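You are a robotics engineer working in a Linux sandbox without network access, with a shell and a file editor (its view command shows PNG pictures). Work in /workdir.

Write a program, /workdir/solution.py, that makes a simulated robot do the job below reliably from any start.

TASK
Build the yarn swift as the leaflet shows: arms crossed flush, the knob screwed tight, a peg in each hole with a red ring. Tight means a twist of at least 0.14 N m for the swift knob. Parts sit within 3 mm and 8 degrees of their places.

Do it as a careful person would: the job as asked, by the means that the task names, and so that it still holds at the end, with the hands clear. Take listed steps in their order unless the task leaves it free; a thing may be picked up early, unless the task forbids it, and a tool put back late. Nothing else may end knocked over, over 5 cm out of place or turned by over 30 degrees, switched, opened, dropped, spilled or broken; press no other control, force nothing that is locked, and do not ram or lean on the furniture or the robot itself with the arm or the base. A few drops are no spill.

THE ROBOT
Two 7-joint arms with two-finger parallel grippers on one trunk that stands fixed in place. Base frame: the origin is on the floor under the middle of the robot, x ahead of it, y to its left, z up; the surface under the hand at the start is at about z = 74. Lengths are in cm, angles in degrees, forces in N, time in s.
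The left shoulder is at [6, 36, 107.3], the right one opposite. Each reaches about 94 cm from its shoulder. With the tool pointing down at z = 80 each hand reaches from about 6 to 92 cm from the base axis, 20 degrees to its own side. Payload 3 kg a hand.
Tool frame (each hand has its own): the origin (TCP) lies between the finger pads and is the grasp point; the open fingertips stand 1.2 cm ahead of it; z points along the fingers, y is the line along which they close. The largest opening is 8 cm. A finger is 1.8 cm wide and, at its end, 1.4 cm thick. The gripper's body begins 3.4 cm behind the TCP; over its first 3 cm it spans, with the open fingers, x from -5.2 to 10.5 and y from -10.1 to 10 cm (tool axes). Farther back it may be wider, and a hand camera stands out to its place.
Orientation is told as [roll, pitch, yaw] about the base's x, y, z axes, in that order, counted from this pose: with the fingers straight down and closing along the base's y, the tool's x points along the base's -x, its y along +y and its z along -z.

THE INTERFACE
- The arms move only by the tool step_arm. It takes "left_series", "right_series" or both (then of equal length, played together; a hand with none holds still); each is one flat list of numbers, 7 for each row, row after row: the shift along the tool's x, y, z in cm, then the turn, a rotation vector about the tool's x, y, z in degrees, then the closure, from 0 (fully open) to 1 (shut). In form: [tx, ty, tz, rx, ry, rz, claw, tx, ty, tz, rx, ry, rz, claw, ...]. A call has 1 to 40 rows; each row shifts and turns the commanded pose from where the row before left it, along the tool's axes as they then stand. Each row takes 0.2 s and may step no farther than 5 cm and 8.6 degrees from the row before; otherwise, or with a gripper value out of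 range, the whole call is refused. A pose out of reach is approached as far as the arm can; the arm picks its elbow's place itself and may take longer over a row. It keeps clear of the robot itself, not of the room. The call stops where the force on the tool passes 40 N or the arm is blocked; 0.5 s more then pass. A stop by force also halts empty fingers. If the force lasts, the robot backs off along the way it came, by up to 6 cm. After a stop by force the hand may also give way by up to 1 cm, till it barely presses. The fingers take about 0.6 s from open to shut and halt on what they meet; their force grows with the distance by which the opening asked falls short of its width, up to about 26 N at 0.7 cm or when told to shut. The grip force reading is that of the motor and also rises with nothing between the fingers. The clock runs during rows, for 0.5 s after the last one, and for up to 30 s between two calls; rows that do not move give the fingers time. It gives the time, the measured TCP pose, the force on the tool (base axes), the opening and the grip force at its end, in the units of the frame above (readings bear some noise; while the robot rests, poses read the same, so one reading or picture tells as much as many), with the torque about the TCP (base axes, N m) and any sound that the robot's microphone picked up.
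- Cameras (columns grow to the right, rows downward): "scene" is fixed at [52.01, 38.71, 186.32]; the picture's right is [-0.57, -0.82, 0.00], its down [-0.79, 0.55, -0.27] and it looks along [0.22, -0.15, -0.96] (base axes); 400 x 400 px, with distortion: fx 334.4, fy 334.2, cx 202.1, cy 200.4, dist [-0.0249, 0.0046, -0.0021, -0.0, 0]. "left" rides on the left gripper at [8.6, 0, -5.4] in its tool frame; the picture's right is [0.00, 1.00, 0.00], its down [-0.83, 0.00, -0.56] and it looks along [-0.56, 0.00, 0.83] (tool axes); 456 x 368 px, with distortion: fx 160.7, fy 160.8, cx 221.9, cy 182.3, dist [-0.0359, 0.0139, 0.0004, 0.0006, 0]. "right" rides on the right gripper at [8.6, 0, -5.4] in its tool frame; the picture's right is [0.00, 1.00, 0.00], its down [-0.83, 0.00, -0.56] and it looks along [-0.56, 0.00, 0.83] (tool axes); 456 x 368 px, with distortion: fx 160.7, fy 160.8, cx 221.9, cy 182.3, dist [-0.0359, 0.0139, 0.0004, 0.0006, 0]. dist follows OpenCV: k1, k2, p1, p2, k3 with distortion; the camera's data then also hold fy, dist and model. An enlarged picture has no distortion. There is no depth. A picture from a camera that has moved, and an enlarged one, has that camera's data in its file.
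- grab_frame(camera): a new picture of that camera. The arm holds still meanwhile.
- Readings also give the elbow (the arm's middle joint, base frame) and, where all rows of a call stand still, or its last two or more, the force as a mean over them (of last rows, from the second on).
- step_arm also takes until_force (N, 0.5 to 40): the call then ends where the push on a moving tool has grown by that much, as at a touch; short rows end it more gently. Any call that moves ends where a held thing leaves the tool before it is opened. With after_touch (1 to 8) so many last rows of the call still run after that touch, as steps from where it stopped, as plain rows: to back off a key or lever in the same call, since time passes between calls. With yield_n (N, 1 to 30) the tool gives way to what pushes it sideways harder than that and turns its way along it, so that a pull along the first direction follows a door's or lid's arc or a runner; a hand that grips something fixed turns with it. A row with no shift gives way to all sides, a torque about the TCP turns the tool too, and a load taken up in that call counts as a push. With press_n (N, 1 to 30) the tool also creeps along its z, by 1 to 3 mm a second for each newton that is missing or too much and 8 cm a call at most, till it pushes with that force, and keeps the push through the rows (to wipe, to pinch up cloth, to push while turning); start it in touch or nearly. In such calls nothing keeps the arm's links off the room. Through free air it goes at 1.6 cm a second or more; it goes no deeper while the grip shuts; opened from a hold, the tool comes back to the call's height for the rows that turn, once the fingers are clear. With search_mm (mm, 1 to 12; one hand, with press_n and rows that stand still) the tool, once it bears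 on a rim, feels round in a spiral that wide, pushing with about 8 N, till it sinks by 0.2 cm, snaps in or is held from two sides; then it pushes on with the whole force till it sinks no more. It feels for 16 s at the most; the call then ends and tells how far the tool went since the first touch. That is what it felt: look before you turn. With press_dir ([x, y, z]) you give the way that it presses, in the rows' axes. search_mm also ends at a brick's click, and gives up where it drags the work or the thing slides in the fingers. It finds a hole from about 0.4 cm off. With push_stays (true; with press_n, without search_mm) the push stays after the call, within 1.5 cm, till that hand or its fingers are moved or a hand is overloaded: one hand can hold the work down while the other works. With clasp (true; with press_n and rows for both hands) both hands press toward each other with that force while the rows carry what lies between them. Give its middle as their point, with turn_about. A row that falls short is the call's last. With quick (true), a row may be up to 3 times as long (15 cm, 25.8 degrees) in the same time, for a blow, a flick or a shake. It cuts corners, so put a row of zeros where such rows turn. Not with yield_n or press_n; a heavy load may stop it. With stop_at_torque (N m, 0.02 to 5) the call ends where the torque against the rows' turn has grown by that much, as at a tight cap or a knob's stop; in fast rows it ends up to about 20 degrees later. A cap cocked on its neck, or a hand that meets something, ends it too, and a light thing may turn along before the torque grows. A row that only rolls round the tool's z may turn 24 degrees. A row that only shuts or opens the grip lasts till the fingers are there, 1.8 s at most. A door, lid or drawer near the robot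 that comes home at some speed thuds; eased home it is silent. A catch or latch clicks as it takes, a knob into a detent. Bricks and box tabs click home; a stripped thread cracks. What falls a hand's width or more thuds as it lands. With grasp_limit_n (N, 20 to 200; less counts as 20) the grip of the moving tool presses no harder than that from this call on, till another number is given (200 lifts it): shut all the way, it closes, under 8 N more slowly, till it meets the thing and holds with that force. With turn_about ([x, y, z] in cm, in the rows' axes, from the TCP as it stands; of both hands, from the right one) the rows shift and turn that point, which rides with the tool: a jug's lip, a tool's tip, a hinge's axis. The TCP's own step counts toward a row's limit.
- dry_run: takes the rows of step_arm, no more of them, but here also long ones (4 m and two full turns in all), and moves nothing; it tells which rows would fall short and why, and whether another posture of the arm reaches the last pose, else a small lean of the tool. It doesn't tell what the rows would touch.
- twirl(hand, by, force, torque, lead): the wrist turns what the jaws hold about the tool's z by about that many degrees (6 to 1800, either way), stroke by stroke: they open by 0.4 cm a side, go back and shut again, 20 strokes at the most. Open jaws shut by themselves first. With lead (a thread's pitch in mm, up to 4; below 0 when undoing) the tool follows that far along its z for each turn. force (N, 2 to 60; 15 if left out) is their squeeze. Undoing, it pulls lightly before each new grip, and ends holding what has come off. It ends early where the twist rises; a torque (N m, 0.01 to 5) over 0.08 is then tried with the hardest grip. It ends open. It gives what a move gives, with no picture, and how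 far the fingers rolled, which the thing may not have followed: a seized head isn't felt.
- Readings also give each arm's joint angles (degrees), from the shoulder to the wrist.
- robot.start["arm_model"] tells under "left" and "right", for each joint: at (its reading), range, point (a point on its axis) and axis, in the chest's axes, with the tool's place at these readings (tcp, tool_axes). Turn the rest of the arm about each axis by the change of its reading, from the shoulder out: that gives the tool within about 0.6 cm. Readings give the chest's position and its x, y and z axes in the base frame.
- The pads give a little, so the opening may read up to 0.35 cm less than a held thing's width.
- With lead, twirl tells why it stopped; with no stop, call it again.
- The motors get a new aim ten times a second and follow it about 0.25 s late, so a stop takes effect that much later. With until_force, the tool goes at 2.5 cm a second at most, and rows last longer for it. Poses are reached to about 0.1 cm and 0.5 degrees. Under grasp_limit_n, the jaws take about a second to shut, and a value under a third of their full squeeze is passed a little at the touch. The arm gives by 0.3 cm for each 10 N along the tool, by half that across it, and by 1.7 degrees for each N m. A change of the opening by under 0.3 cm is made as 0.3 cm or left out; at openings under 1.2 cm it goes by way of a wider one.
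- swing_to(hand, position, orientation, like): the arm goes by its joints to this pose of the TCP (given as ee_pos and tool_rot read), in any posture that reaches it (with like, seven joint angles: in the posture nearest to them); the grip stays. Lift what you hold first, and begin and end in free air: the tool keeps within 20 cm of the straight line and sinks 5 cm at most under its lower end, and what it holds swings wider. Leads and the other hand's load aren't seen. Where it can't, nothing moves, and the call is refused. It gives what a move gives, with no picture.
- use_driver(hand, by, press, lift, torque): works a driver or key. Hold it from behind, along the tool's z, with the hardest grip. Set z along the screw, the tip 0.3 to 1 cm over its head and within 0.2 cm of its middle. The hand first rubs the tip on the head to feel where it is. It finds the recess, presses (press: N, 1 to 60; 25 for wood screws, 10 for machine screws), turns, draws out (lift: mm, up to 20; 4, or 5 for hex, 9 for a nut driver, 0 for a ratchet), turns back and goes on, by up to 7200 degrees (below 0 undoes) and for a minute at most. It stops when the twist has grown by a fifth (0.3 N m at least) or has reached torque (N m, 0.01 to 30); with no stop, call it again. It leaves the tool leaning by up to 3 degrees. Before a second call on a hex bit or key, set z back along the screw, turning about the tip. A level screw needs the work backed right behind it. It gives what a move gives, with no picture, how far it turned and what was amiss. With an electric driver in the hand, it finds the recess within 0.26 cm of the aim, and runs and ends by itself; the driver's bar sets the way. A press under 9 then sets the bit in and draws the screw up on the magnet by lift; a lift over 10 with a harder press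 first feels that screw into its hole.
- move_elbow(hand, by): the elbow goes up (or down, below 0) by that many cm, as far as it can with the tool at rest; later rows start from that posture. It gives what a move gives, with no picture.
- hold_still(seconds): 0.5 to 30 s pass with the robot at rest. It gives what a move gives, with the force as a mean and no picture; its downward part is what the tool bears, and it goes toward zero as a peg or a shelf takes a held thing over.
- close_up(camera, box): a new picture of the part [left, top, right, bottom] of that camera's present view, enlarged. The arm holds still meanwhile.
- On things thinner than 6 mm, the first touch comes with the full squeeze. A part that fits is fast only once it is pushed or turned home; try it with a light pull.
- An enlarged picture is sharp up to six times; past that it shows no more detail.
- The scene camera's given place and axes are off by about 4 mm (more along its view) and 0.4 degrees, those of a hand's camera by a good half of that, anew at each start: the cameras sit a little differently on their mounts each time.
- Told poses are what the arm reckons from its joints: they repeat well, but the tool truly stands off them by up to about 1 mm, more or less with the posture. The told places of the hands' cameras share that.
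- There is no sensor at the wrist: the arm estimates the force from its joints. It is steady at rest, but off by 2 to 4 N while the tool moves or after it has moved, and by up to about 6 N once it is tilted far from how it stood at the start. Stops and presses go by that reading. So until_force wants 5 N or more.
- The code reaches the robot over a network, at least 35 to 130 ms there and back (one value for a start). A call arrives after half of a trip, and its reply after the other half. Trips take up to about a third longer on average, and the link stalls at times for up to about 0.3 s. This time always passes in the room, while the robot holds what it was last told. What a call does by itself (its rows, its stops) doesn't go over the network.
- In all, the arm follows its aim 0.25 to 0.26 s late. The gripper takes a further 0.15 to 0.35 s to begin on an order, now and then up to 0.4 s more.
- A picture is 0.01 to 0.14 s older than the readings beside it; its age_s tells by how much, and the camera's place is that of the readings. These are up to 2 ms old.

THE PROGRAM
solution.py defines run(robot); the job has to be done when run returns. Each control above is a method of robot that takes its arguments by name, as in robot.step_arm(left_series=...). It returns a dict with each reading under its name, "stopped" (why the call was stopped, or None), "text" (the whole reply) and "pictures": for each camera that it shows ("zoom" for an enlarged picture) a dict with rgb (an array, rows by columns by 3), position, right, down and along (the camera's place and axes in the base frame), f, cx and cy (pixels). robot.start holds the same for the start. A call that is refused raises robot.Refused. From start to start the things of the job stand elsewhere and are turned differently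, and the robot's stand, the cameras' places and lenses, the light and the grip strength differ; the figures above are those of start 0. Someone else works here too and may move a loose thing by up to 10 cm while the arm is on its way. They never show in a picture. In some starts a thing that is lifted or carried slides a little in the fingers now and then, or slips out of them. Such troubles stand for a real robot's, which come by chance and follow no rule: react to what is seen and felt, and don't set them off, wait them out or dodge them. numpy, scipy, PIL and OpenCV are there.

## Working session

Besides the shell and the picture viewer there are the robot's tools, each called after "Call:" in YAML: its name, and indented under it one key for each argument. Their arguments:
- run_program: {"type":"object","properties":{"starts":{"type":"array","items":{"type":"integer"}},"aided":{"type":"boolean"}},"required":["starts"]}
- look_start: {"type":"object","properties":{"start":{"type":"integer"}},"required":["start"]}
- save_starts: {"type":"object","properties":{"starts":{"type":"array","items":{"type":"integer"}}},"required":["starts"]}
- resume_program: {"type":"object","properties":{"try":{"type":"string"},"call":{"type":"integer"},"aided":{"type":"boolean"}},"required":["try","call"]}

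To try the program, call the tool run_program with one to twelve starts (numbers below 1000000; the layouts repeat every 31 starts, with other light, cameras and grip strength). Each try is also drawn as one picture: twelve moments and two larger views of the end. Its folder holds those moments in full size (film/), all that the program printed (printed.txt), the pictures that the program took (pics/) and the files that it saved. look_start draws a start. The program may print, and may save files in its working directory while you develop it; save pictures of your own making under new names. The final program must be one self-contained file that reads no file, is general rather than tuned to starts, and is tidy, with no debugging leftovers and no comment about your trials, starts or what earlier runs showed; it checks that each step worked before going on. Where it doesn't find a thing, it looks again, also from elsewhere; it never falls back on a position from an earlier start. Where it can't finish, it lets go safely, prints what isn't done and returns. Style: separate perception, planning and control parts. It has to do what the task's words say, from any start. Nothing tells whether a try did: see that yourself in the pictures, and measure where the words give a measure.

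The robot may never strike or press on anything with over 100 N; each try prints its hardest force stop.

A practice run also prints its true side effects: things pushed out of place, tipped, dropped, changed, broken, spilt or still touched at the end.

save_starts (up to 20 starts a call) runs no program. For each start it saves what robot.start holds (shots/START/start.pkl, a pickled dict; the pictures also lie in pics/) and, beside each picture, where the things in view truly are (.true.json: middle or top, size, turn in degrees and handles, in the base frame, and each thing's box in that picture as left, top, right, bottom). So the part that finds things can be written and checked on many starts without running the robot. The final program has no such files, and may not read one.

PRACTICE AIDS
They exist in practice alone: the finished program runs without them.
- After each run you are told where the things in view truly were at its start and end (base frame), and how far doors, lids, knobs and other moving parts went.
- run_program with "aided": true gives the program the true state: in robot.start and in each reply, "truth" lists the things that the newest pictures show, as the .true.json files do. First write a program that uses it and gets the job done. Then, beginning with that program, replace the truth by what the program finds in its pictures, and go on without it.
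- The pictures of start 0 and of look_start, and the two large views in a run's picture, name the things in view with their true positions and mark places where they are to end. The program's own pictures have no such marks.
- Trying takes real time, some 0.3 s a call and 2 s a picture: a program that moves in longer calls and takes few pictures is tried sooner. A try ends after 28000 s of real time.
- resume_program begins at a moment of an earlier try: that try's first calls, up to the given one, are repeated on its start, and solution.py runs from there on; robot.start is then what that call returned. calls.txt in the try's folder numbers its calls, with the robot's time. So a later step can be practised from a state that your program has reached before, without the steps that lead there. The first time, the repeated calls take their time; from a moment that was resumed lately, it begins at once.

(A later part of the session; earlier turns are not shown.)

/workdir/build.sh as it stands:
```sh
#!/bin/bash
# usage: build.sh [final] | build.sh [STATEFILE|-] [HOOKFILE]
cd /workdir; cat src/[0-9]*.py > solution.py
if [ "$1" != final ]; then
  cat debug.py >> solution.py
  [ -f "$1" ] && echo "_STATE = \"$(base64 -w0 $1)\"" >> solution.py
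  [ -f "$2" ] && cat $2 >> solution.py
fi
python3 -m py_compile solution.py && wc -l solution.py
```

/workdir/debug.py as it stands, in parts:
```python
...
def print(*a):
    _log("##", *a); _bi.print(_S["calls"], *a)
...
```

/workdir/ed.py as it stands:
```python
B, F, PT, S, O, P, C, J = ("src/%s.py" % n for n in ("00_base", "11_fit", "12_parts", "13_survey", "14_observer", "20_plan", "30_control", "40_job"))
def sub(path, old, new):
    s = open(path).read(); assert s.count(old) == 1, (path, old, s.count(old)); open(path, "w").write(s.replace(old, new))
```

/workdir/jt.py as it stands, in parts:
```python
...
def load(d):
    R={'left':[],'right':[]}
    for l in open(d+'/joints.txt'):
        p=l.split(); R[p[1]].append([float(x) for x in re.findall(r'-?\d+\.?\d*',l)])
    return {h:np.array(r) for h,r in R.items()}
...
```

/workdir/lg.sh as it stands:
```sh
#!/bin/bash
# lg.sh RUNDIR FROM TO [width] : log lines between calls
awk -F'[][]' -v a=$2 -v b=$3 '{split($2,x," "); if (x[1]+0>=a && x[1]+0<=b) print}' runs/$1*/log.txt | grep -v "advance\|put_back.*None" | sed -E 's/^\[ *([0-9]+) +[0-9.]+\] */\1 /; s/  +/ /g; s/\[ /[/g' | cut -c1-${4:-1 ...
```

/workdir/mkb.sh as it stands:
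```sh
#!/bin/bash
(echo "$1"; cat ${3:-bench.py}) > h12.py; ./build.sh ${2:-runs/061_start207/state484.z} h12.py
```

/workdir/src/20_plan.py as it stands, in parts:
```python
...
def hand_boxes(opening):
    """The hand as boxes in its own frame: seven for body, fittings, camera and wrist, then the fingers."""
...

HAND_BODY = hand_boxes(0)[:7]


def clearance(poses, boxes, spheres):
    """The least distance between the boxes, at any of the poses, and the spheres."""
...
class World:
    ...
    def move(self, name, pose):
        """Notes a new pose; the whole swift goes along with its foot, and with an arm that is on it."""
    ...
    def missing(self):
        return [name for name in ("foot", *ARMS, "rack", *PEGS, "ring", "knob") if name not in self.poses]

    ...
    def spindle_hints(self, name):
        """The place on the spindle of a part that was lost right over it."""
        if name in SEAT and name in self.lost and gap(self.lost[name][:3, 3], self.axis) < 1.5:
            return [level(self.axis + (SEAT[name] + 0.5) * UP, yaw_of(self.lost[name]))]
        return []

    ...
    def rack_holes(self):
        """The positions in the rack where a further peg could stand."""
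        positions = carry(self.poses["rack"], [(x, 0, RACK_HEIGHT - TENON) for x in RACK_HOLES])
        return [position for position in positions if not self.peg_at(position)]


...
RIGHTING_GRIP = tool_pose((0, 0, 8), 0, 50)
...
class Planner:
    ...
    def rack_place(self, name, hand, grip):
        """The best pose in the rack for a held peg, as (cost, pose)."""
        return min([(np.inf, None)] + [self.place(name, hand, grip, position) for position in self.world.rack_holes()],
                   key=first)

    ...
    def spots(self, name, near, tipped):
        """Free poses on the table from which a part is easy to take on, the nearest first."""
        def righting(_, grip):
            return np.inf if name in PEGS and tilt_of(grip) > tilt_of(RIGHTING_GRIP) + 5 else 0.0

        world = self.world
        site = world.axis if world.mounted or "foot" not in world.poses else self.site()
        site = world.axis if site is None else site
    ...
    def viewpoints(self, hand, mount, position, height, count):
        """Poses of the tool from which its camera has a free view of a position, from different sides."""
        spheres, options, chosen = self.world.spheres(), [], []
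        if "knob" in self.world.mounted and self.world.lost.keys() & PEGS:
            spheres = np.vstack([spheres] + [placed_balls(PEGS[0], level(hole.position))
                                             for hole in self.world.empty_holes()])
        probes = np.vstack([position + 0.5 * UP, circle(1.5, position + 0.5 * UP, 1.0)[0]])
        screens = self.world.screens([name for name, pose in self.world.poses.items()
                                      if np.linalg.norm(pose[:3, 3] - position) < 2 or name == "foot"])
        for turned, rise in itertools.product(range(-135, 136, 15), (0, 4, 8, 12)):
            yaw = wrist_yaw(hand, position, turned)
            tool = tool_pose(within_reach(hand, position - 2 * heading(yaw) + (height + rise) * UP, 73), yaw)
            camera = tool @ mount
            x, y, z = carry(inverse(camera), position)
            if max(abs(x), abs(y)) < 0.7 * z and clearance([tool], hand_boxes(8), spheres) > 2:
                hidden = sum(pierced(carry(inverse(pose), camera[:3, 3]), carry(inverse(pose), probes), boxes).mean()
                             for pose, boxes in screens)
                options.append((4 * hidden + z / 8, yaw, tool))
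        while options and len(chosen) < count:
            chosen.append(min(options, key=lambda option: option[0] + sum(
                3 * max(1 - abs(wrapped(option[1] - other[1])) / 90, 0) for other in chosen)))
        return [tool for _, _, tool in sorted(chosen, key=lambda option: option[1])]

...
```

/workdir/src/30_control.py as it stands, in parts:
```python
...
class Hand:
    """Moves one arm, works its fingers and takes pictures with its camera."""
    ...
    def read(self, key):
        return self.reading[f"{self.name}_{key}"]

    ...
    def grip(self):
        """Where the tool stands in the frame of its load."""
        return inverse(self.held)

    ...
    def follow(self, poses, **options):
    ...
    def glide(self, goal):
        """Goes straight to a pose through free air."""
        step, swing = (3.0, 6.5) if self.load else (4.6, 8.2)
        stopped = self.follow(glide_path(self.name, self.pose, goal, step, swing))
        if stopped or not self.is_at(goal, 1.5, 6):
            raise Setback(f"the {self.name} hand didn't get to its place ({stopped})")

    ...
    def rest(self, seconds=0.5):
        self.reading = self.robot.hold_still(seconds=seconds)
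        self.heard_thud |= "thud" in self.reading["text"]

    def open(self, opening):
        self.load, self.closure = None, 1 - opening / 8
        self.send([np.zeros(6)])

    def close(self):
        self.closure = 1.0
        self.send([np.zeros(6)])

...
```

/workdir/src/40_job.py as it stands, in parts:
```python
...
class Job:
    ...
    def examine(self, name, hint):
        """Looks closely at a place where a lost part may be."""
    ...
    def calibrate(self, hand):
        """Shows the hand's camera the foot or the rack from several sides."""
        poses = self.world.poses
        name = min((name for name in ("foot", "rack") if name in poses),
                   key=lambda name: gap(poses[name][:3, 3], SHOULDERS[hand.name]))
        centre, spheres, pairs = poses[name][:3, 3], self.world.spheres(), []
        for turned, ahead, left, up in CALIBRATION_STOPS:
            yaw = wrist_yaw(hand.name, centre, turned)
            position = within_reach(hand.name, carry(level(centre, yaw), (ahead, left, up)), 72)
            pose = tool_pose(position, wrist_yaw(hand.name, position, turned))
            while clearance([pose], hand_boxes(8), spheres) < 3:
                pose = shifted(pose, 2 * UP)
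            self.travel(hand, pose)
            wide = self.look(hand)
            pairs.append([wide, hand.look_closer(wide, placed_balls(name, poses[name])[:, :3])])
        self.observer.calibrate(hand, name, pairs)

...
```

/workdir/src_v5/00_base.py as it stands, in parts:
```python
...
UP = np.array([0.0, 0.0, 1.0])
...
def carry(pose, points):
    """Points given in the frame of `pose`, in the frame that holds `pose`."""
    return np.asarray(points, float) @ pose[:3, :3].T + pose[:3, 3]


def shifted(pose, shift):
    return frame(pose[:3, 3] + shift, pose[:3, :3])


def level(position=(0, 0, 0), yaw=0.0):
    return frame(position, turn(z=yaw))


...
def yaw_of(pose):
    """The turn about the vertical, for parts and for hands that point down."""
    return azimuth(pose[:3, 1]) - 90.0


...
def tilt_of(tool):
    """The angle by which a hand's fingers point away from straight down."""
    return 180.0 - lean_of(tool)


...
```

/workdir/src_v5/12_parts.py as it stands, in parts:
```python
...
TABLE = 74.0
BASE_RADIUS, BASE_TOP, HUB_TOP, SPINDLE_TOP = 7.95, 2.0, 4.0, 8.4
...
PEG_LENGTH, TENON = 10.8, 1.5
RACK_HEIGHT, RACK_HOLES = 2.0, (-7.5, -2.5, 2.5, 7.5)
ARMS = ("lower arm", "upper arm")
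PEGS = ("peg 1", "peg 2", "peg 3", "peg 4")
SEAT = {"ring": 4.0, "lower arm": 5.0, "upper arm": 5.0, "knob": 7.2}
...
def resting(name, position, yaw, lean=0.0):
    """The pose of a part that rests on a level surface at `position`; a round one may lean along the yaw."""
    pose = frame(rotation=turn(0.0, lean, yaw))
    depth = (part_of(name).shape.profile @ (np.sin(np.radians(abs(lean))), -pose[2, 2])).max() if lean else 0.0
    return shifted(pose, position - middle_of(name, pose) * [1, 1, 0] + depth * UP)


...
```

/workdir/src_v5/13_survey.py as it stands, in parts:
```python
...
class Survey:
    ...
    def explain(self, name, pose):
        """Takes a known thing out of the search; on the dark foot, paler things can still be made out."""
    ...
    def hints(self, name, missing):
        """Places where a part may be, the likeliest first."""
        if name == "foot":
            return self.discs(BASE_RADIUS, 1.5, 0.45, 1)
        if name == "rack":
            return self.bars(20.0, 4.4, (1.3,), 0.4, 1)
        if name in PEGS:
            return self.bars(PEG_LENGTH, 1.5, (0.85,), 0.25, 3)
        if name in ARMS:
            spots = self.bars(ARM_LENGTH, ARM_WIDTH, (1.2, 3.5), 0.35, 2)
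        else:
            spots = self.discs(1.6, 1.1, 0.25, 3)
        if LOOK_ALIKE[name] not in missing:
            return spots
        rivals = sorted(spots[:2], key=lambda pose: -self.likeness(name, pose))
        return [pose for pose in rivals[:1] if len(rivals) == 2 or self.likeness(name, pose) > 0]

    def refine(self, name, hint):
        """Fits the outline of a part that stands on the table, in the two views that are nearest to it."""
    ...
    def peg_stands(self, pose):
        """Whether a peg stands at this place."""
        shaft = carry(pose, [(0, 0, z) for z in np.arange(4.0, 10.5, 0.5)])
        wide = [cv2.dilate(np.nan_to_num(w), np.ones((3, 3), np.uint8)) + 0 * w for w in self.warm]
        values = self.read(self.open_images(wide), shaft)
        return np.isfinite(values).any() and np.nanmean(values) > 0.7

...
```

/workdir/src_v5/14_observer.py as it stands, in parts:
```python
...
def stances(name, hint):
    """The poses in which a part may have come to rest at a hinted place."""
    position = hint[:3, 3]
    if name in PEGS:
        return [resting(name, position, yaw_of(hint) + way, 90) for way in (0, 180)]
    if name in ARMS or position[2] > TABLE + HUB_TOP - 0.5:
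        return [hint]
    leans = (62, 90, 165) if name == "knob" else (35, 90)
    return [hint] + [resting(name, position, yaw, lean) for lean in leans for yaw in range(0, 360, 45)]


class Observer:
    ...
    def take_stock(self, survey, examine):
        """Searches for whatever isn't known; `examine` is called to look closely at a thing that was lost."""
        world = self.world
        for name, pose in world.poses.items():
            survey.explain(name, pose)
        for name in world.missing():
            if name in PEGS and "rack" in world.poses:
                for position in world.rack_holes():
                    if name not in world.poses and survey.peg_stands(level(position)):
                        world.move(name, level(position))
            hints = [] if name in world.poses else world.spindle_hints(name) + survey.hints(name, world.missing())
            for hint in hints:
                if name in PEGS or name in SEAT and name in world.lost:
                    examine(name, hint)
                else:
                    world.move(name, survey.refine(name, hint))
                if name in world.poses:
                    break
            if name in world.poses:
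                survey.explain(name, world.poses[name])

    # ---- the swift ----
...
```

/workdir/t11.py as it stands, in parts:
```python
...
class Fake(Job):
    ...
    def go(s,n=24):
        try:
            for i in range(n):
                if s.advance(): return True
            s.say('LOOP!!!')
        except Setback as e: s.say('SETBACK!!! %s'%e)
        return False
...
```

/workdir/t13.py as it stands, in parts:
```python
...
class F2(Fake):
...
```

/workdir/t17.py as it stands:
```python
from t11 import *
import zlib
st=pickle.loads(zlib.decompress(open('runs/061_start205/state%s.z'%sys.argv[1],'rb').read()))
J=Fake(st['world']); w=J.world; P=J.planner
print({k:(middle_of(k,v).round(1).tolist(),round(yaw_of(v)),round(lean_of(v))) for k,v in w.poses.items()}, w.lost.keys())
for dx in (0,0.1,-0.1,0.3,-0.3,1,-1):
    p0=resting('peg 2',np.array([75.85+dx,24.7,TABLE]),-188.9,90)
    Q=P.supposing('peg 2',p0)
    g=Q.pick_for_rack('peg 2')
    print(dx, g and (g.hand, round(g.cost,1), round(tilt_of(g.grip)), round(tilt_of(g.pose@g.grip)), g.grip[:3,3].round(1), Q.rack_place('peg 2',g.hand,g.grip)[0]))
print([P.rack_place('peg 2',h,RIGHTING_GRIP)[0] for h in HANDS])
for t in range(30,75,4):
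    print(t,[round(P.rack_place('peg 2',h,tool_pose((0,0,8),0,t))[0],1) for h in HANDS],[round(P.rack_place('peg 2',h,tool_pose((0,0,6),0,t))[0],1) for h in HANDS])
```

```bash
cd /workdir; ./lg.sh 061_start207 700 930 190 | grep -v " f[0-9][0-9][0-9] .* peg 4\|square_up\|survey s\|inspect\| foot sup\|upper arm sup" | head -70
```

```text
706 i091 identify peg 4 False hint [53. 0.5 74. ] y40.0 l0.0 -> [53. 0.5 74. ] y40.0 l0.0 mid [53. 0.5 79.33] sup 0.16 
706 examine peg 4
725 i092 identify peg 4 False hint [77. -25.5 74. ] y50.0 l0.0 -> [77. -25.5 74. ] y50.0 l0.0 mid [77. -25.5 79.33] sup 0.18 
725 -> take_stock missing ['peg 4'] rack [76. -18.5 74. ] peg 1 [75.9 -26. 74.5] peg 3 [75.9 -16. 74.5] foot [61.4 8.8 74. ] ring [61.4 8.8 78. ] lower arm [61.4 8.9 79. ] upper arm [61.4 8.
741 examine peg 4
754 i094 identify peg 4 False hint [65. 83.5 74. ] y20.0 l0.0 -> [65. 83.5 74. ] y20.0 l0.0 mid [65. 83.5 79.33] sup 0.10 
754 examine peg 4
766 i095 identify peg 4 False hint [53. 66.5 74. ] y70.0 l0.0 -> [53. 66.5 74. ] y70.0 l0.0 mid [53. 66.5 79.33] sup 0.18 
766 examine peg 4
778 i096 identify peg 4 False hint [93.5 16. 74. ] y-250.0 l0.0 -> [93.5 16. 74. ] y-250.0 l0.0 mid [93.5 16. 79.33] sup 0.21 
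778 -> take_stock missing ['peg 4'] rack [76. -18.5 74. ] peg 1 [75.9 -26. 74.5] peg 3 [75.9 -16. 74.5] foot [61.4 8.8 74. ] ring [61.4 8.8 78. ] lower arm [61.4 8.9 79. ] upper arm [61.4 8.
778 ## not found: peg 4
778 handle peg 2
778 reach_for peg 2
786 f097 l peg 2 sup 0.95 n281 [65.22 -10.21 74.88] y61.8 l90.1 d [-0.1 -0.06 -0.03] [-0.39 0.22 -0. ]
786 ## setback: no hand can take the peg 2
786 look_around
805 examine peg 4
819 STOP stopped in row 3 (right hand): the force on the tool passed its limit [75.75, -14.5, 86.54] [-0.2, 1.3, 1.6]
819 ## setback: the right hand didn't get to its place (stopped in row 3 (right hand): the force on the tool passed its limit at 40 N (the readings are from after the stop); the commanded po
819 look_around
840 examine peg 4
854 ## setback: the right hand didn't get to its place (None)
854 look_around
855 ## setback: the right hand didn't get to its place (None)
855 look_around
875 examine peg 4
889 STOP stopped in row 3 (right hand): the force on the tool passed its limit [75.7, -14.48, 86.53] [0.3, 2.4, 2.7]
889 ## setback: the right hand didn't get to its place (stopped in row 3 (right hand): the force on the tool passed its limit at 40 N (the readings are from after the stop); the commanded po
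889 look_around
910 examine peg 4
924 STOP stopped in row 3 (right hand): the force on the tool passed its limit [75.73, -14.5, 86.54] [1.5, 1.3, 3.1]
924 ## setback: the right hand didn't get to its place (stopped in row 3 (right hand): the force on the tool passed its limit at 41 N (the readings are from after the stop); the commanded po
924 look_around
```

```bash
cd /workdir; ./lg.sh 061_start207 790 819 500 | grep -v " f[0-9][0-9][0-9] " | cut -c1-420; awk '$1>=805 && $1<=822' runs/061_start207/joints.txt | cut -c1-130; cat runs/061_start207/printed.txt | tail -22 | cut -c1-260; ./lg.sh 061_start207 660 725 150 | grep "identify"
```

```text
796 survey s098
796 inspect
805 examine peg 4
807 -> square_up left
819 STOP stopped in row 3 (right hand): the force on the tool passed its limit [75.75, -14.5, 86.54] [-0.2, 1.3, 1.6]
819 ## setback: the right hand didn't get to its place (stopped in row 3 (right hand): the force on the tool passed its limit at 40 N (the readings are from after the stop); the commanded pose is now the measured one)
819 look_around
806 left [55.86, 70.07, 101.89] [-0.2, 0.3, 34.0] [11.9, 18.7, -50.2, 109.7, 16.8, 59.5, -11.7] [22.11, 39.11, 135.51]
807 left [55.86, 70.1, 101.85] [-0.4, 0.4, 34.0] [-3.2, 14.8, -33.4, 109.9, 10.0, 58.4, -7.2] [20.49, 41.41, 136.09]
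808 right [70.03, -13.0, 84.86] [-0.4, -0.1, -41.3] [1.8, 41.1, 20.8, 95.4, -18.8, 47.3, 72.2] [32.51, -32.19, 126.11]
809 right [74.7, -11.38, 84.99] [0.0, 0.3, -41.8] [4.8, 49.3, 19.8, 80.0, -18.1, 54.0, 70.7] [34.71, -30.8, 122.0]
813 right [70.01, -13.07, 85.04] [0.3, 0.0, -41.9] [0.8, 40.8, 21.7, 95.9, -19.2, 46.7, 72.8] [32.41, -32.6, 126.21]
814 right [74.84, -13.64, 88.95] [0.0, 0.3, 33.7] [-7.4, 48.7, 34.4, 81.0, -29.5, 59.7, -0.7] [34.6, -35.01, 122.98]
818 right [75.77, -14.47, 88.93] [0.2, 0.2, 138.3] [-16.0, 56.0, 48.3, 78.0, -43.4, 65.2, -100.4] [35.8, -38.09, 120.41]
819 right [75.75, -14.5, 86.54] [-0.2, -0.1, 138.4] [-16.5, 58.5, 48.6, 78.2, -45.5, 63.4, -99.8] [36.3, -38.49, 119.11]
820 right [75.76, -14.57, 88.49] [-0.2, -0.1, 138.3] [-17.0, 56.8, 49.4, 78.4, -44.4, 64.8, -100.2] [35.89, -38.61, 120.1]
821 right [60.21, -58.04, 102.03] [0.3, 0.0, -22.0] [-53.7, 10.9, 32.9, 114.4, -6.7, 56.7, 4.5] [17.2, -43.6, 137.0]
822 right [60.25, -58.06, 102.0] [0.3, 0.0, -21.9] [-20.9, 9.3, -1.3, 114.4, 0.7, 56.4, -0.7] [18.31, -40.9, 137.1]
512 setback: the peg 2 isn't where it was last seen
778 not found: peg 4
786 setback: no hand can take the peg 2
819 setback: the right hand didn't get to its place (stopped in row 3 (right hand): the force on the tool passed its limit at 40 N (the readings are from after the stop); the commanded pose is now the measured one)
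854 setback: the right hand didn't get to its place (None)
855 setback: the right hand didn't get to its place (None)
889 setback: the right hand didn't get to its place (stopped in row 3 (right hand): the force on the tool passed its limit at 40 N (the readings are from after the stop); the commanded pose is now the measured one)
924 setback: the right hand didn't get to its place (stopped in row 3 (right hand): the force on the tool passed its limit at 41 N (the readings are from after the stop); the commanded pose is now the measured one)
1102 setback: the right hand didn't get to its place (None)
1132 setback: the right hand didn't get to its place (stopped in row 3 (right hand): the force on the tool passed its limit at 40 N (the readings are from after the stop); the commanded pose is now the measured one)
1259 setback: the right hand didn't get to its place (stopped in row 3 (right hand): the force on the tool passed its limit at 40 N (the readings are from after the stop); the commanded pose is now the measured one)
1295 setback: the right hand didn't get to its place (None)
1296 setback: the right hand didn't get to its place (None)
1521 not found: peg 4
1559 Not done: peg 1 isn't in a red hole; peg 2 isn't in a red hole; peg 3 isn't in a red hole; peg 4 isn't in a red hole
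662 i088 identify peg 4 False hint [93.5 16.5 74. ] y-250.0 l0.0 -> [93.5 16.5 74. ] y-250.0 l0.0 mid [93.5 16.5 79.33] sup 0.29 
692 i090 identify peg 4 False hint [75. -23.5 74. ] y70.0 l0.0 -> [75. -23.5 74. ] y70.0 l0.0 mid [75. -23.5 79.33] sup 0.09 
706 i091 identify peg 4 False hint [53. 0.5 74. ] y40.0 l0.0 -> [53. 0.5 74. ] y40.0 l0.0 mid [53. 0.5 79.33] sup 0.16 
725 i092 identify peg 4 False hint [77. -25.5 74. ] y50.0 l0.0 -> [77. -25.5 74. ] y50.0 l0.0 mid [77. -25.5 79.33] sup 0.18 
```

```bash
cd /workdir; awk '$1>=840 && $1<=858' runs/061_start207/joints.txt | cut -c1-130;  awk '$1>=1096 && $1<=1104' runs/061_start207/joints.txt | cut -c1-130; python3 - <<'E'
import pickle,glob
s=pickle.load(open(sorted(glob.glob('/workdir/shots/*/start.pkl'))[0],'rb'))
for h in ('left','right'): print([j['range'] for j in s['arm_model'][h]['joints']] if 'joints' in s['arm_model'][h] else s['arm_model'][h].keys())
E
```

```text
841 left [55.95, 70.03, 101.97] [-0.3, 0.2, 34.0] [5.1, 16.6, -42.5, 109.7, 13.4, 58.8, -9.3] [21.3, 40.2, 135.8]
842 left [55.97, 70.01, 101.99] [-0.2, 0.1, 34.0] [-3.4, 14.7, -33.1, 109.9, 9.6, 58.2, -6.8] [20.4, 41.4, 136.11]
843 right [69.94, -12.87, 85.05] [-0.1, -0.1, -41.6] [14.3, 38.7, 6.4, 96.2, -5.7, 45.6, 65.0] [31.12, -28.61, 126.79]
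844 right [74.71, -11.32, 84.92] [-0.1, 0.0, -41.6] [15.2, 47.6, 6.0, 80.3, -5.6, 52.5, 64.2] [33.59, -27.6, 122.59]
848 right [70.01, -13.01, 85.04] [0.1, -0.1, -41.6] [14.4, 38.6, 6.1, 96.3, -5.3, 45.3, 64.5] [31.11, -28.6, 126.9]
849 right [74.86, -13.67, 88.94] [0.1, 0.2, 33.4] [2.4, 44.7, 20.5, 81.9, -17.1, 56.6, -6.5] [33.6, -32.01, 124.29]
853 right [75.78, -14.47, 89.02] [-0.2, 0.1, 138.8] [-9.1, 50.3, 36.4, 79.3, -31.7, 60.4, -105.9] [35.01, -35.68, 122.4]
854 right [75.96, -14.46, 86.5] [-0.1, 0.7, 138.3] [-7.9, 52.6, 34.8, 78.8, -32.7, 58.3, -104.9] [35.59, -35.4, 121.08]
855 right [75.77, -14.53, 87.01] [0.0, -0.1, 138.3] [-9.4, 52.4, 36.7, 79.2, -33.3, 59.4, -104.8] [35.49, -35.89, 121.3]
856 right [75.81, -14.47, 89.01] [0.0, -0.1, 138.4] [-9.6, 50.8, 37.3, 78.9, -32.4, 61.2, -105.2] [35.09, -35.82, 122.2]
857 right [59.83, -58.06, 101.99] [0.0, 0.2, -22.3] [-33.3, 8.9, 11.4, 115.1, -2.1, 56.3, 1.5] [17.71, -41.71, 137.31]
858 left [68.58, 20.81, 95.05] [-0.2, 0.1, -120.2] [11.8, 23.8, 2.0, 104.2, -1.2, 52.2, -105.8] [25.8, 31.6, 132.89]
1096 left [56.05, 70.02, 101.82] [0.1, 0.2, 33.9] [-2.8, 15.1, -33.6, 109.7, 9.7, 58.2, -6.8] [20.61, 41.29, 136.01]
1097 right [76.9, -24.52, 88.93] [0.3, -0.6, -82.2] [9.8, 41.3, -0.6, 85.0, -0.2, 53.4, 91.7] [32.69, -31.51, 125.59]
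1098 right [76.99, -24.55, 86.49] [0.4, -0.2, -82.7] [9.7, 43.7, -0.6, 84.6, 0.3, 51.3, 91.7] [33.4, -31.41, 124.4]
1102 right [76.8, -24.6, 87.51] [0.0, 0.1, -82.6] [9.6, 42.4, -0.6, 85.1, 0.6, 52.5, 91.4] [32.99, -31.51, 125.11]
1103 right [76.76, -24.62, 89.53] [0.0, 0.1, -82.6] [9.7, 40.6, -0.7, 85.0, 0.6, 54.3, 91.4] [32.5, -31.59, 125.9]
1104 right [60.18, -58.01, 102.05] [-0.1, -0.1, -22.0] [-19.4, 9.1, -2.7, 114.7, 0.3, 56.2, -0.3] [18.2, -40.69, 137.22]
dict_keys(['at', 'range', 'point', 'axis', 'slides', 'tcp', 'tool_axes'])
dict_keys(['at', 'range', 'point', 'axis', 'slides', 'tcp', 'tool_axes'])
```

```bash
cd /workdir; cat > /tmp/p.py <<'E'
import sys; sys.path.insert(0,'/workdir')
from ed import *
sub(P,'''HAND_BODY = hand_boxes(0)[:7]
''','''HAND_BODY = hand_boxes(0)[:7]
HAND_AT_ANY_OPENING = np.vstack([hand_boxes(opening) for opening in (0, 4, 8)])
''')
sub(P,"clearance([tool], hand_boxes(8), spheres) > 2","clearance([tool], HAND_AT_ANY_OPENING, spheres) > 2")
sub(J,"clearance([pose], hand_boxes(8), spheres) < 3","clearance([pose], HAND_AT_ANY_OPENING, spheres) < 3")
sub(P,'''        def righting(_, grip):
            return np.inf if name in PEGS and tilt_of(grip) > tilt_of(RIGHTING_GRIP) + 5 else 0.0

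        world = self.world
''','''        def righting(hand, grip):
            key = (hand, grip.round(2).tobytes())
            if name in PEGS and key not in racking:
                handy = tilt_of(grip) < tilt_of(RIGHTING_GRIP) + 5 and self.rack_place(name, hand, grip)[0] < np.inf
                racking[key] = 0.0 if handy else np.inf
            return racking.get(key, 0.0)

        world, racking = self.world, {}
''')
sub(O,'''            if name in PEGS and "rack" in world.poses:
                for position in world.rack_holes():
                    if name not in world.poses and survey.peg_stands(level(position)):
                        world.move(name, level(position))
            hints = [] if name in world.poses else world.spindle_hints(name) + survey.hints(name, world.missing())
            for hint in hints:
                if name in PEGS or name in SEAT and name in world.lost:
                    examine(name, hint)
                else:
                    world.move(name, survey.refine(name, hint))
                if name in world.poses:
                    break
            if name in world.poses:
                survey.explain(name, world.poses[name])
''','''            holes = map(level, world.rack_holes() if name in PEGS and "rack" in world.poses else ())
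            racked = [pose for pose in holes if survey.peg_stands(pose)]
            for hint in world.spindle_hints(name) + racked + survey.hints(name, world.missing()):
                if name in world.lost and name in (*SEAT, *PEGS) or name in PEGS and not racked:
                    examine(name, hint)
                else:
                    world.move(name, hint if racked else survey.refine(name, hint))
                if name in world.poses:
                    survey.explain(name, world.poses[name])
                    break
''')
sub(O,'''    if name in PEGS:
        return [resting(name, position, yaw_of(hint) + way, 90) for way in (0, 180)]
    if name in ARMS or position[2] > TABLE + HUB_TOP - 0.5:
        return [hint]
''','''    if name in PEGS and position[2] < TABLE + 0.2:
        return [resting(name, position, yaw_of(hint) + way, 90) for way in (0, 180)]
    if name in ARMS + PEGS or position[2] > TABLE + HUB_TOP - 0.5:
        return [hint]
''')
E
python3 /tmp/p.py; grep -n "RACK_HEIGHT\|^TENON\|TENON," src/12_parts.py src/00_base.py | head -5; grep -n "def bars" -A22 src/13_survey.py; cat dev.py | head -8; python3 t17.py 563 | head -3
```

```text
src/12_parts.py:12:RACK_HEIGHT, RACK_HOLES = 2.0, (-7.5, -2.5, 2.5, 7.5)
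src/12_parts.py:80:        np.array([box(0.55, 0.55, 0, TENON), box(0.85, 0.85, TENON, PEG_LENGTH)]),
src/12_parts.py:82:    "rack": Part(block(10.0, 2.21, RACK_HEIGHT), np.array([box(10.0, 2.21, 0, RACK_HEIGHT)]),
145:    def bars(self, length, width, heights, least, count):
146-        """Poses of long things; the first of the heights is that of one that lies flat."""
147-        yaws = np.arange(0, 180, 4 if length > 20 else 10)
148-        windows = [bar_kernels(length, width, yaw) for yaw in yaws]
149-        maps = [(self.evidence(self.warm, height), self.evidence(self.solid, height)) for height in heights]
150-        scores = np.array([[self.contrast(*pair, *window) for window in windows] for pair in maps])
151-        best, found = scores.max((0, 1)), []
152-        for _ in range(count):
153-            for cell in self.peaks(best, least, 1, 1):
154-                layer, index = np.unravel_index(scores[(..., *cell)].argmax(), scores.shape[:2])
155-                pose = level((*GRID[cell], self.floor[cell] + heights[layer] - heights[0]), yaws[index])
156-                found.append(pose)
157-                local = np.abs((GRID - GRID[cell]) @ pose[:2, :2])
158-                best[(local[..., 0] < length) & (local[..., 1] < max(width, 2.5))] = 0
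159-        return found
160-
161-    def likeness(self, name, pose):
162-        """Above 0 where the colour at a place is that of the part rather than that of its look-alike."""
163-        points = [(x, 0, ARM_HEIGHT) for x in (-6, -5, -4, 4, 5, 6)] if name in ARMS else circle(0.9, UP, 1.0)[0]
164-        values = self.read(self.open_images(self.tints), carry(pose, points)).reshape(-1, 3)
165-        values = values[values[:, 0] > 0.1]
166-        red, blue, bright = np.median(values, 0) if len(values) else np.zeros(3)
167-        ruddy = red - bright - 0.15 + (0 if name in ARMS else blue)
import glob,pickle,os,sys
def load_src(upto=None):
    g={}
    for f in sorted(glob.glob('/workdir/src/[0-9]*.py')):
        if upto and os.path.basename(f)>upto: break
        exec(compile(open(f).read(),f,'exec'),g)
    return g
globals().update({k:v for k,v in load_src().items() if not k.startswith('__')})
{'rack': ([75.9, -18.5, 75.0], -270, 0), 'peg 1': ([75.6, -26.0, 79.8], 0, 0), 'peg 3': ([75.6, -16.0, 79.8], 0, 0), 'foot': ([61.2, 12.7, 75.5], -34, 0), 'ring': ([61.3, 12.7, 78.5], 8, 0), 'lower arm': ([61.3, 12.7, 80.0], -101, 0), 'upper arm': ([61.1, 12.7, 79.9], -11, 0), 'knob': ([61.2, 12.6, 82.7], -34, 0), 'peg 4': ([49.3, 15.1, 84.6], 0, 1)} dict_keys([])
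0 None
0.1 None
```

```bash
cd /workdir; cat > /tmp/p.py <<'E'
import sys; sys.path.insert(0,'/workdir')
from ed import *
sub(O,'''    position = hint[:3, 3]
    if name in PEGS and position[2] < TABLE + 0.2:
''','''    position = hint[:3, 3]
    in_rack = abs(position[2] - (TABLE + RACK_HEIGHT - TENON)) < 0.2
    if name in PEGS and not in_rack:
''')
E
python3 /tmp/p.py; cat > t18.py <<'E'
from t11 import *
import zlib
exec(open('t13.py').read().split("s0=pickle")[0].split("from t11 import *")[1])
s0=pickle.load(open(sorted(glob.glob('shots/*/start.pkl'))[0],'rb'))
class R: start=s0
MOUNT=Hand(R,'right').mount
st=pickle.loads(zlib.decompress(open('runs/061_start205/state563.z','rb').read()))
for mid,yaw in (((70.93,-1.23),-110),((75.85,24.7),-188.9)):
    K=F2(st['world']); K.tight=True; K.world.move('peg 2',resting('peg 2',np.r_[mid,TABLE],yaw,90)); K.go(10); print('|'.join(K.o))
E
timeout 500 python3 t18.py
```

```text
peg 2:l t-106 c16.8(11s)|LAY [76. 38.] l90(5s)|peg 2:l t50 c5.4|RACK50/-30|peg 1:r t12 c3.7|peg 3:r t0 c2.6|peg 2:l t20 c4.6
peg 2:l t-98 c13.2(8s)|LAY [76. 38.] l90(4s)|peg 2:l t50 c5.4|RACK50/-30|peg 1:r t12 c3.7|peg 3:r t0 c2.6|peg 2:l t20 c4.6
```

```bash
cd /workdir; cat > bench.py <<'E'
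def _HOOK(job):
    import os
    hand = [h for h in job.hands.values() if h.load][0]
    seed = int.from_bytes(os.urandom(2), "big"); rng = np.random.default_rng(seed)
    hand.load = None
    out = np.array([0.07, 1.0, 0]); side = np.cross(out, UP)
    start = hand.pose; tip0 = carry(start, (0, 0, 8.2)) + 0.06 * out - 0.06 * UP
    def tip(): return carry(hand.pose, (0, 0, 8.2))
    def go(p, step=0.23, **o):
        s = p - tip(); n = max(round(np.linalg.norm(s) / step), 1)
        return hand.follow([shifted(hand.pose, s * (k + 1) / n) for k in range(n)], **o)
    def err(): return "%+.2f/%+.2f" % ((tip() - tip0) @ out, (tip() - tip0) @ side)
    go(tip() + 0.12 * out); hand.open(2.6); hand.rest(2); hand.close()
    notes = []
    for k in range(N):
        z = tip()[2]; seat = np.r_[tip0[:2], z]
        aim = seat + (BIAS + rng.normal(0, SIG)) * out + rng.normal(0, SIG) * side
        go(aim + 1.05 * UP, 0.5); a = err()
        go(np.r_[tip()[:2], z + 0.3 * (tip0[2] - z) + DZ], until_force=7); b = err()
        exec(EXTRA)
        notes.append("%s>%s z%+.2f" % (a, err(), tip()[2] - z))
        t1 = hand.heard_thud
        hand.open(2.6); hand.rest(1.5); t2 = hand.heard_thud
        hand.glide(shifted(hand.pose, 0.3 * UP)) if 0 else None
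        hand.close()
        if hand.heard_thud or abs(hand.width - 1.28) > 0.1:
            _bi.print(TAG, "THROW at", k, "held" if t1 else "released" if t2 else "regrip", hand.width, notes[-2:]); break
    else:
        _bi.print(TAG, "no throw in", N)
    open("notes.txt", "w").write("\n".join(notes) + "\n")
    return True
E
./mkb.sh 'TAG="base"; N=40; SIG=0.035; BIAS=0; DZ=0; EXTRA=""'; tail -25 debug.py
```

```text
2680 solution.py
    _log("   -> leave_peg gap %.2f seen %.2f tilt %.0f" % (z - seat[2, 3], z - r[2, 3], t)); return r
Job.leave_peg = _lp2
_ti = Job.tighten
def _ti2(hand, idle, twists):
    n = len(twists); r = _ti(hand, idle, twists); _log("   twists", r, "idle %.2f" % idle, np.array(twists[n:]) - idle); return r
Job.tighten = staticmethod(_ti2)
def _job(robot):
    robot = _Robot(robot)
    if _STATE:
        pics = {h: robot._r.grab_frame(camera=h)["pictures"][h] for h in HANDS}
        robot.start = dict(robot._r.hold_still(seconds=0.5), pictures=pics)
    job = Job(robot)
    if _STATE:
        st = _pk.loads(_zl.decompress(_b64.b64decode(_STATE)))
        job.world.__dict__.update(st["world"]); job.world.poses = Poses(job.world.poses); job.tight, job.in_doubt = st["tight"], st["in_doubt"]; _S["calls"], _S["n"] = st["calls"] + 3, st["n"]
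        for n, h in job.hands.items(): h.__dict__.update(st["hands"][n])
    _S["job"] = job
    return job
def run(robot):
    try:
        job = _job(robot)
        if not (_HOOK and _HOOK(job)): job.run()
    except Exception:
        _log(_tb.format_exc()); _bi.print(_tb.format_exc()[-900:])
    _log("end")
```

Call:
resume_program:
  try: "runs/061_start207"
  call: 506
  aided: true

```text
start 207: the program ran to its end; ended at 681 s after 62 calls; force stops 0; side effects: swift peg0 on the floor; swift peg2 on the floor; picture: runs/070_start207/film.png
truly, at the start (base frame, cm): swift foot middle [73.6, 18.6, 78.2], turned 38.0 degrees; bearing ring middle [82.7, -3.5, 74.5], turned 115.0 degrees; lower swift arm middle [78.9, 37.1, 75.0], turned 1.0 degrees; upper swift arm middle [83.4, 50.2, 75.0], turned 12.0 degrees; skein peg middle [76.0, -11.0, 79.9], turned -90.0 degrees; skein peg middle [76.0, -16.0, 79.9], turned -90.0 degrees; skein peg middle [76.0, -21.0, 79.9], turned -90.0 degrees; skein peg middle [76.0, -26.0, 79.9], turned -90.0 degrees; swift knob middle [69.1, -32.8, 75.3], turned 125.0 degrees
truly, at the end (base frame, cm): swift foot middle [61.3, 4.2, 78.2], turned -63.0 degrees; lower swift arm middle [61.3, 4.2, 80.0], turned -178.0 degrees; upper swift arm middle [61.3, 4.2, 80.0], turned -88.0 degrees; skein peg middle [46.9, -9.9, 0.8], turned -96.0 degrees; skein peg middle [76.0, -16.0, 79.9], turned -90.0 degrees; skein peg middle [76.0, -26.0, 79.9], turned -90.0 degrees; swift knob middle [61.3, 4.2, 82.5], turned -122.0 degrees
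base THROW at 10 released 0.0 ['-0.01/+0.02>-0.01/+0.01 z+0.00', '+0.07/-0.01>+0.09/-0.04 z+0.01']
```

Call:
resume_program:
  try: "runs/061_start207"
  call: 506
  aided: true

```text
start 207: the program ran to its end; ended at 617 s after 17 calls; force stops 0; side effects: swift peg0 on the floor; swift peg2 is still touched; picture: runs/071_start207/film.png
truly, at the start (base frame, cm): swift foot middle [73.6, 18.6, 78.2], turned 38.0 degrees; bearing ring middle [82.7, -3.5, 74.5], turned 115.0 degrees; lower swift arm middle [78.9, 37.1, 75.0], turned 1.0 degrees; upper swift arm middle [83.4, 50.2, 75.0], turned 12.0 degrees; skein peg middle [76.0, -11.0, 79.9], turned -90.0 degrees; skein peg middle [76.0, -16.0, 79.9], turned -90.0 degrees; skein peg middle [76.0, -21.0, 79.9], turned -90.0 degrees; skein peg middle [76.0, -26.0, 79.9], turned -90.0 degrees; swift knob middle [69.1, -32.8, 75.3], turned 125.0 degrees
truly, at the end (base frame, cm): swift foot middle [61.3, 4.1, 78.2], turned -62.0 degrees; lower swift arm middle [61.4, 4.1, 80.0], turned 175.0 degrees; upper swift arm middle [61.3, 4.1, 80.0], turned -95.0 degrees; skein peg middle [76.0, -16.0, 79.9], turned -90.0 degrees; skein peg middle [62.4, 16.0, 84.9], turned -139.0 degrees; skein peg middle [76.0, -26.0, 79.9], turned -90.0 degrees; swift knob middle [61.3, 4.1, 82.5], turned -122.0 degrees
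base THROW at 1 held 1.25 ['-0.04/+0.04>-0.06/+0.01 z+0.01', '-0.00/+0.04>-0.01/+0.04 z-0.04']
```

Call:
resume_program:
  try: "runs/061_start207"
  call: 506
  aided: true

```text
start 207: the program ran to its end; ended at 625 s after 22 calls; force stops 0; side effects: swift peg0 on the floor; swift peg2 is still touched; picture: runs/072_start207/film.png
truly, at the start (base frame, cm): swift foot middle [73.6, 18.6, 78.2], turned 38.0 degrees; bearing ring middle [82.7, -3.5, 74.5], turned 115.0 degrees; lower swift arm middle [78.9, 37.1, 75.0], turned 1.0 degrees; upper swift arm middle [83.4, 50.2, 75.0], turned 12.0 degrees; skein peg middle [76.0, -11.0, 79.9], turned -90.0 degrees; skein peg middle [76.0, -16.0, 79.9], turned -90.0 degrees; skein peg middle [76.0, -21.0, 79.9], turned -90.0 degrees; skein peg middle [76.0, -26.0, 79.9], turned -90.0 degrees; swift knob middle [69.1, -32.8, 75.3], turned 125.0 degrees
truly, at the end (base frame, cm): swift foot middle [61.4, 4.0, 78.2], turned -63.0 degrees; lower swift arm middle [61.5, 4.1, 80.0], turned 175.0 degrees; upper swift arm middle [61.4, 4.1, 80.0], turned -95.0 degrees; skein peg middle [32.5, -11.7, 0.8], turned -175.0 degrees; skein peg middle [76.0, -16.0, 79.9], turned -90.0 degrees; skein peg middle [62.4, 16.0, 84.9], turned -139.0 degrees; skein peg middle [76.0, -26.0, 79.9], turned -90.0 degrees; swift knob middle [61.4, 4.0, 82.5], turned -122.0 degrees
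base THROW at 2 held 1.25 ['-0.04/+0.01>-0.04/-0.03 z-0.04', '+0.05/+0.08>+0.03/+0.04 z-0.01']
```

Call:
resume_program:
  try: "runs/061_start207"
  call: 506
  aided: true

```text
start 207: the program ran to its end; ended at 631 s after 27 calls; force stops 0; side effects: none; picture: runs/073_start207/film.png
truly, at the start (base frame, cm): swift foot middle [73.6, 18.6, 78.2], turned 38.0 degrees; bearing ring middle [82.7, -3.5, 74.5], turned 115.0 degrees; lower swift arm middle [78.9, 37.1, 75.0], turned 1.0 degrees; upper swift arm middle [83.4, 50.2, 75.0], turned 12.0 degrees; skein peg middle [76.0, -11.0, 79.9], turned -90.0 degrees; skein peg middle [76.0, -16.0, 79.9], turned -90.0 degrees; skein peg middle [76.0, -21.0, 79.9], turned -90.0 degrees; skein peg middle [76.0, -26.0, 79.9], turned -90.0 degrees; swift knob middle [69.1, -32.8, 75.3], turned 125.0 degrees
truly, at the end (base frame, cm): swift foot middle [61.4, 4.2, 78.2], turned -63.0 degrees; lower swift arm middle [61.5, 4.1, 80.0], turned -177.0 degrees; upper swift arm middle [61.5, 4.1, 80.0], turned -87.0 degrees; skein peg middle [56.3, -7.6, 75.5], turned 162.0 degrees; skein peg middle [76.0, -16.0, 79.9], turned -90.0 degrees; skein peg middle [60.3, 14.1, 85.5], turned -165.0 degrees; skein peg middle [76.0, -26.0, 79.9], turned -90.0 degrees; swift knob middle [61.4, 4.2, 82.5], turned -122.0 degrees
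base THROW at 3 regrip 0.0 ['+0.06/-0.03>+0.06/-0.04 z+0.05', '+0.03/-0.02>+0.02/-0.06 z+0.01']
```

```bash
cd /workdir; for d in runs/07[0-9]_start207; do echo $d; cat $d/notes.txt | tr '\n' '|'; echo; done
```

```text
runs/070_start207
+0.05/+0.01>+0.08/-0.04 z+0.00|+0.04/+0.06>+0.05/+0.03 z-0.02|-0.02/+0.08>+0.01/+0.05 z+0.00|-0.03/+0.06>-0.03/-0.04 z-0.08|-0.03/+0.07>-0.03/+0.02 z-0.04|-0.02/+0.04>-0.03/+0.01 z-0.05|+0.05/-0.03>+0.08/-0.04 z-0.03|-0.04/-0.02>-0.05/-0.05 z+0.00|-0.03/+0.09>-0.04/+0.06 z+0.07|-0.01/+0.02>-0.01/+0.01 z+0.00|+0.07/-0.01>+0.09/-0.04 z+0.01|
runs/071_start207
-0.04/+0.04>-0.06/+0.01 z+0.01|-0.00/+0.04>-0.01/+0.04 z-0.04|
runs/072_start207
+0.01/+0.03>+0.02/-0.04 z-0.05|-0.04/+0.01>-0.04/-0.03 z-0.04|+0.05/+0.08>+0.03/+0.04 z-0.01|
runs/073_start207
+0.09/+0.06>+0.08/+0.04 z+0.02|+0.01/-0.01>+0.01/+0.00 z-0.08|+0.06/-0.03>+0.06/-0.04 z+0.05|+0.03/-0.02>+0.02/-0.06 z+0.01|
```

```bash
cd /workdir; cat > bench.py <<'E'
def _HOOK(job):
    import os
    hand = [h for h in job.hands.values() if h.load][0]
    seed = int.from_bytes(os.urandom(2), "big"); rng = np.random.default_rng(seed)
    hand.load = None
    out = np.array([0.07, 1.0, 0]); side = np.cross(out, UP)
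    tip0 = carry(hand.pose, (0, 0, 8.2)) + 0.06 * out - 0.06 * UP
    class Thrown(Exception): pass
    def tip(): return carry(hand.pose, (0, 0, 8.2))
    def go(p, step=0.23, **o):
        s = p - tip(); n = max(round(np.linalg.norm(s) / step), 1)
        return hand.follow([shifted(hand.pose, s * (k + 1) / n) for k in range(n)], **o)
    def err(): return "%+.2f/%+.2f/%+.2f" % ((tip() - tip0) @ out, (tip() - tip0) @ side, tip()[2] - tip0[2])
    def chk(phase, t=1.2):
        hand.rest(t); notes.append("%s %s" % (phase, err()))
        if hand.heard_thud or hand.closure == 1 and abs(hand.width - 1.28) > 0.12: raise Thrown(phase)
    def pegs():
        r = job.robot.grab_frame(camera="scene")
        return " ".join("%s t%.0f" % (t["centre"], t["tilt"]) for t in r["truth"] if "peg" in t["name"] and t["centre"][0] < 70) + " w%.2f " % hand.width + err()
    def aim(z): return tip0 + (BIAS + rng.normal(0, SIG)) * out + rng.normal(0, SIG) * side + z * UP
    notes = []; k = 0
    g = dict(globals(), **locals())
    try:
        exec(FIRST, g)
        for k in range(N):
            g["k"] = k; exec(CYCLE, g)
        _bi.print(TAG, "no throw in", N)
    except Thrown as e:
        _bi.print(TAG, "THROW at", k, e, hand.width, notes[-3:])
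    open("notes.txt", "w").write("\n".join(notes) + "\n")
    return True
E
./mkb.sh 'TAG="hang"; N=3; SIG=0.02; BIAS=0
FIRST="go(tip() + 0.08 * out); go(aim(1.05), 0.5); chk(\"lift\"); _bi.print(pegs())"
CYCLE="""
hand.open(1.5); chk("ease"); _bi.print("eased", pegs())
go(aim(0)); chk("lower"); _bi.print("lowered", pegs())
go(aim(1.6)); chk("raise"); _bi.print("raised", pegs())
hand.close(); chk("close"); _bi.print("closed", pegs())
"""'
```

```text
2687 solution.py
```

Call:
resume_program:
  try: "runs/061_start207"
  call: 506
  aided: true

```text
start 207: the program ran to its end; ended at 604 s after 9 calls; force stops 0; side effects: swift peg2 is still touched; picture: runs/074_start207/film.png
truly, at the start (base frame, cm): swift foot middle [73.6, 18.6, 78.2], turned 38.0 degrees; bearing ring middle [82.7, -3.5, 74.5], turned 115.0 degrees; lower swift arm middle [78.9, 37.1, 75.0], turned 1.0 degrees; upper swift arm middle [83.4, 50.2, 75.0], turned 12.0 degrees; skein peg middle [76.0, -11.0, 79.9], turned -90.0 degrees; skein peg middle [76.0, -16.0, 79.9], turned -90.0 degrees; skein peg middle [76.0, -21.0, 79.9], turned -90.0 degrees; skein peg middle [76.0, -26.0, 79.9], turned -90.0 degrees; swift knob middle [69.1, -32.8, 75.3], turned 125.0 degrees
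truly, at the end (base frame, cm): swift foot middle [61.5, 4.0, 78.2], turned -62.0 degrees; lower swift arm middle [61.4, 4.0, 80.0], turned 175.0 degrees; upper swift arm middle [61.4, 4.0, 80.0], turned -94.0 degrees; skein peg middle [67.4, -4.5, 74.8], turned 137.0 degrees; skein peg middle [76.0, -16.0, 79.9], turned -90.0 degrees; skein peg middle [62.3, 15.9, 84.9], turned -140.0 degrees; skein peg middle [76.0, -26.0, 79.9], turned -90.0 degrees; swift knob middle [61.5, 4.0, 82.5], turned -122.0 degrees
[60.6, -8.1, 84.5] t2 [62.4, 16.0, 85.8] t0 w1.25 +0.01/+0.01/+1.00
hang THROW at 0 ease 1.55 ['lift +0.01/+0.01/+1.00', 'ease +0.01/+0.01/+1.01']
```

```bash
cd /workdir; ./mkb.sh 'TAG="rock"; N=30; SIG=0.0; BIAS=0
FIRST="go(tip() + 0.08 * out); go(aim(2.6), 0.5); chk(\"lift\"); go(aim(2.6) + 1.75 * out); _bi.print(pegs()); go(aim(1.5) + 1.75 * out); _bi.print(pegs())"
CYCLE="""
go(aim(2.1) + 1.75 * out); go(aim(1.45) + 1.75 * out); chk("down", 0.5)
"""'
```

```text
2684 solution.py
```

Call:
resume_program:
  try: "runs/061_start207"
  call: 506
  aided: true

```text
start 207: the program ran to its end; ended at 713 s after 100 calls; force stops 0; side effects: swift peg2 is still touched; picture: runs/075_start207/film.png
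truly, at the start (base frame, cm): swift foot middle [73.6, 18.6, 78.2], turned 38.0 degrees; bearing ring middle [82.7, -3.5, 74.5], turned 115.0 degrees; lower swift arm middle [78.9, 37.1, 75.0], turned 1.0 degrees; upper swift arm middle [83.4, 50.2, 75.0], turned 12.0 degrees; skein peg middle [76.0, -11.0, 79.9], turned -90.0 degrees; skein peg middle [76.0, -16.0, 79.9], turned -90.0 degrees; skein peg middle [76.0, -21.0, 79.9], turned -90.0 degrees; skein peg middle [76.0, -26.0, 79.9], turned -90.0 degrees; swift knob middle [69.1, -32.8, 75.3], turned 125.0 degrees
truly, at the end (base frame, cm): swift foot middle [61.4, 4.0, 78.2], turned -62.0 degrees; lower swift arm middle [61.4, 4.0, 80.0], turned 176.0 degrees; upper swift arm middle [61.4, 4.0, 80.0], turned -93.0 degrees; skein peg middle [60.7, -7.9, 85.0], turned -138.0 degrees; skein peg middle [76.0, -16.0, 79.9], turned -90.0 degrees; skein peg middle [62.4, 17.7, 86.3], turned -139.0 degrees; skein peg middle [76.0, -26.0, 79.9], turned -90.0 degrees; swift knob middle [61.4, 4.0, 82.5], turned -122.0 degrees
[60.6, -7.9, 84.9] t0 [62.4, 17.8, 87.3] t0 w1.25 +1.80/-0.04/+2.52
[60.6, -7.9, 84.9] t0 [62.6, 17.8, 86.4] t0 w1.25 +1.80/+0.11/+1.60
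rock no throw in 30
```

```bash
cd /workdir; ./mkb.sh 'TAG="rock"; N=30; SIG=0.0; BIAS=0
FIRST="go(tip() + 0.08 * out); go(aim(2.6), 0.5); chk(\"lift\"); go(aim(2.6) + 1.75 * out); go(aim(1.1) + 1.75 * out); _bi.print(pegs())"
CYCLE="""
go(aim(1.8) + 1.75 * out); chk("up", 0.5); go(aim(1.1) + 1.75 * out); chk("down", 0.5)
"""'
```

```text
2684 solution.py
```

Call:
resume_program:
  try: "runs/061_start207"
  call: 506
  aided: true

```text
start 207: the program ran to its end; ended at 747 s after 129 calls; force stops 0; side effects: swift peg2 is still touched; picture: runs/076_start207/film.png
truly, at the start (base frame, cm): swift foot middle [73.6, 18.6, 78.2], turned 38.0 degrees; bearing ring middle [82.7, -3.5, 74.5], turned 115.0 degrees; lower swift arm middle [78.9, 37.1, 75.0], turned 1.0 degrees; upper swift arm middle [83.4, 50.2, 75.0], turned 12.0 degrees; skein peg middle [76.0, -11.0, 79.9], turned -90.0 degrees; skein peg middle [76.0, -16.0, 79.9], turned -90.0 degrees; skein peg middle [76.0, -21.0, 79.9], turned -90.0 degrees; skein peg middle [76.0, -26.0, 79.9], turned -90.0 degrees; swift knob middle [69.1, -32.8, 75.3], turned 125.0 degrees
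truly, at the end (base frame, cm): swift foot middle [61.4, 4.0, 78.2], turned -63.0 degrees; lower swift arm middle [61.4, 4.0, 80.0], turned 174.0 degrees; upper swift arm middle [61.4, 4.0, 80.0], turned -96.0 degrees; skein peg middle [60.2, -7.7, 85.4], turned -141.0 degrees; skein peg middle [76.0, -16.0, 79.9], turned -90.0 degrees; skein peg middle [62.5, 17.7, 85.9], turned -139.0 degrees; skein peg middle [76.0, -26.0, 79.9], turned -90.0 degrees; swift knob middle [61.4, 4.0, 82.5], turned -122.0 degrees
[60.5, -7.7, 85.4] t2 [62.5, 17.7, 85.9] t0 w1.25 +1.72/+0.04/+1.08
rock no throw in 30
```

```bash
cd /workdir; cat > cyc.sh <<'E'
#!/bin/bash
# cyc.sh TAG N SIG 'placement code'
./mkb.sh "TAG='$1'; N=$2; SIG=$3; BIAS=0
FIRST='go(tip() + 0.08 * out); hand.open(2.6); chk(\"first\")'
CYCLE='''
go(tip0 + 0.5 * UP, 0.5); go(tip0, 0.5); hand.close(); chk(\"regrip\", 0.6); go(tip0 + 1.9 * UP, 0.3); chk(\"lift\", 0.6)
a = aim(0); go(a + 1.72 * UP, 0.5); go(a + 1.05 * UP, until_force=7); chk(\"enter\", 0.6)
$4
'''"
E
chmod +x cyc.sh; ./cyc.sh V0 30 0.03 'go(np.r_[tip()[:2], tip0[2]], until_force=7); chk("seat", 0.6); hand.open(2.6); chk("release", 2.0)'
```

```text
2686 solution.py
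```

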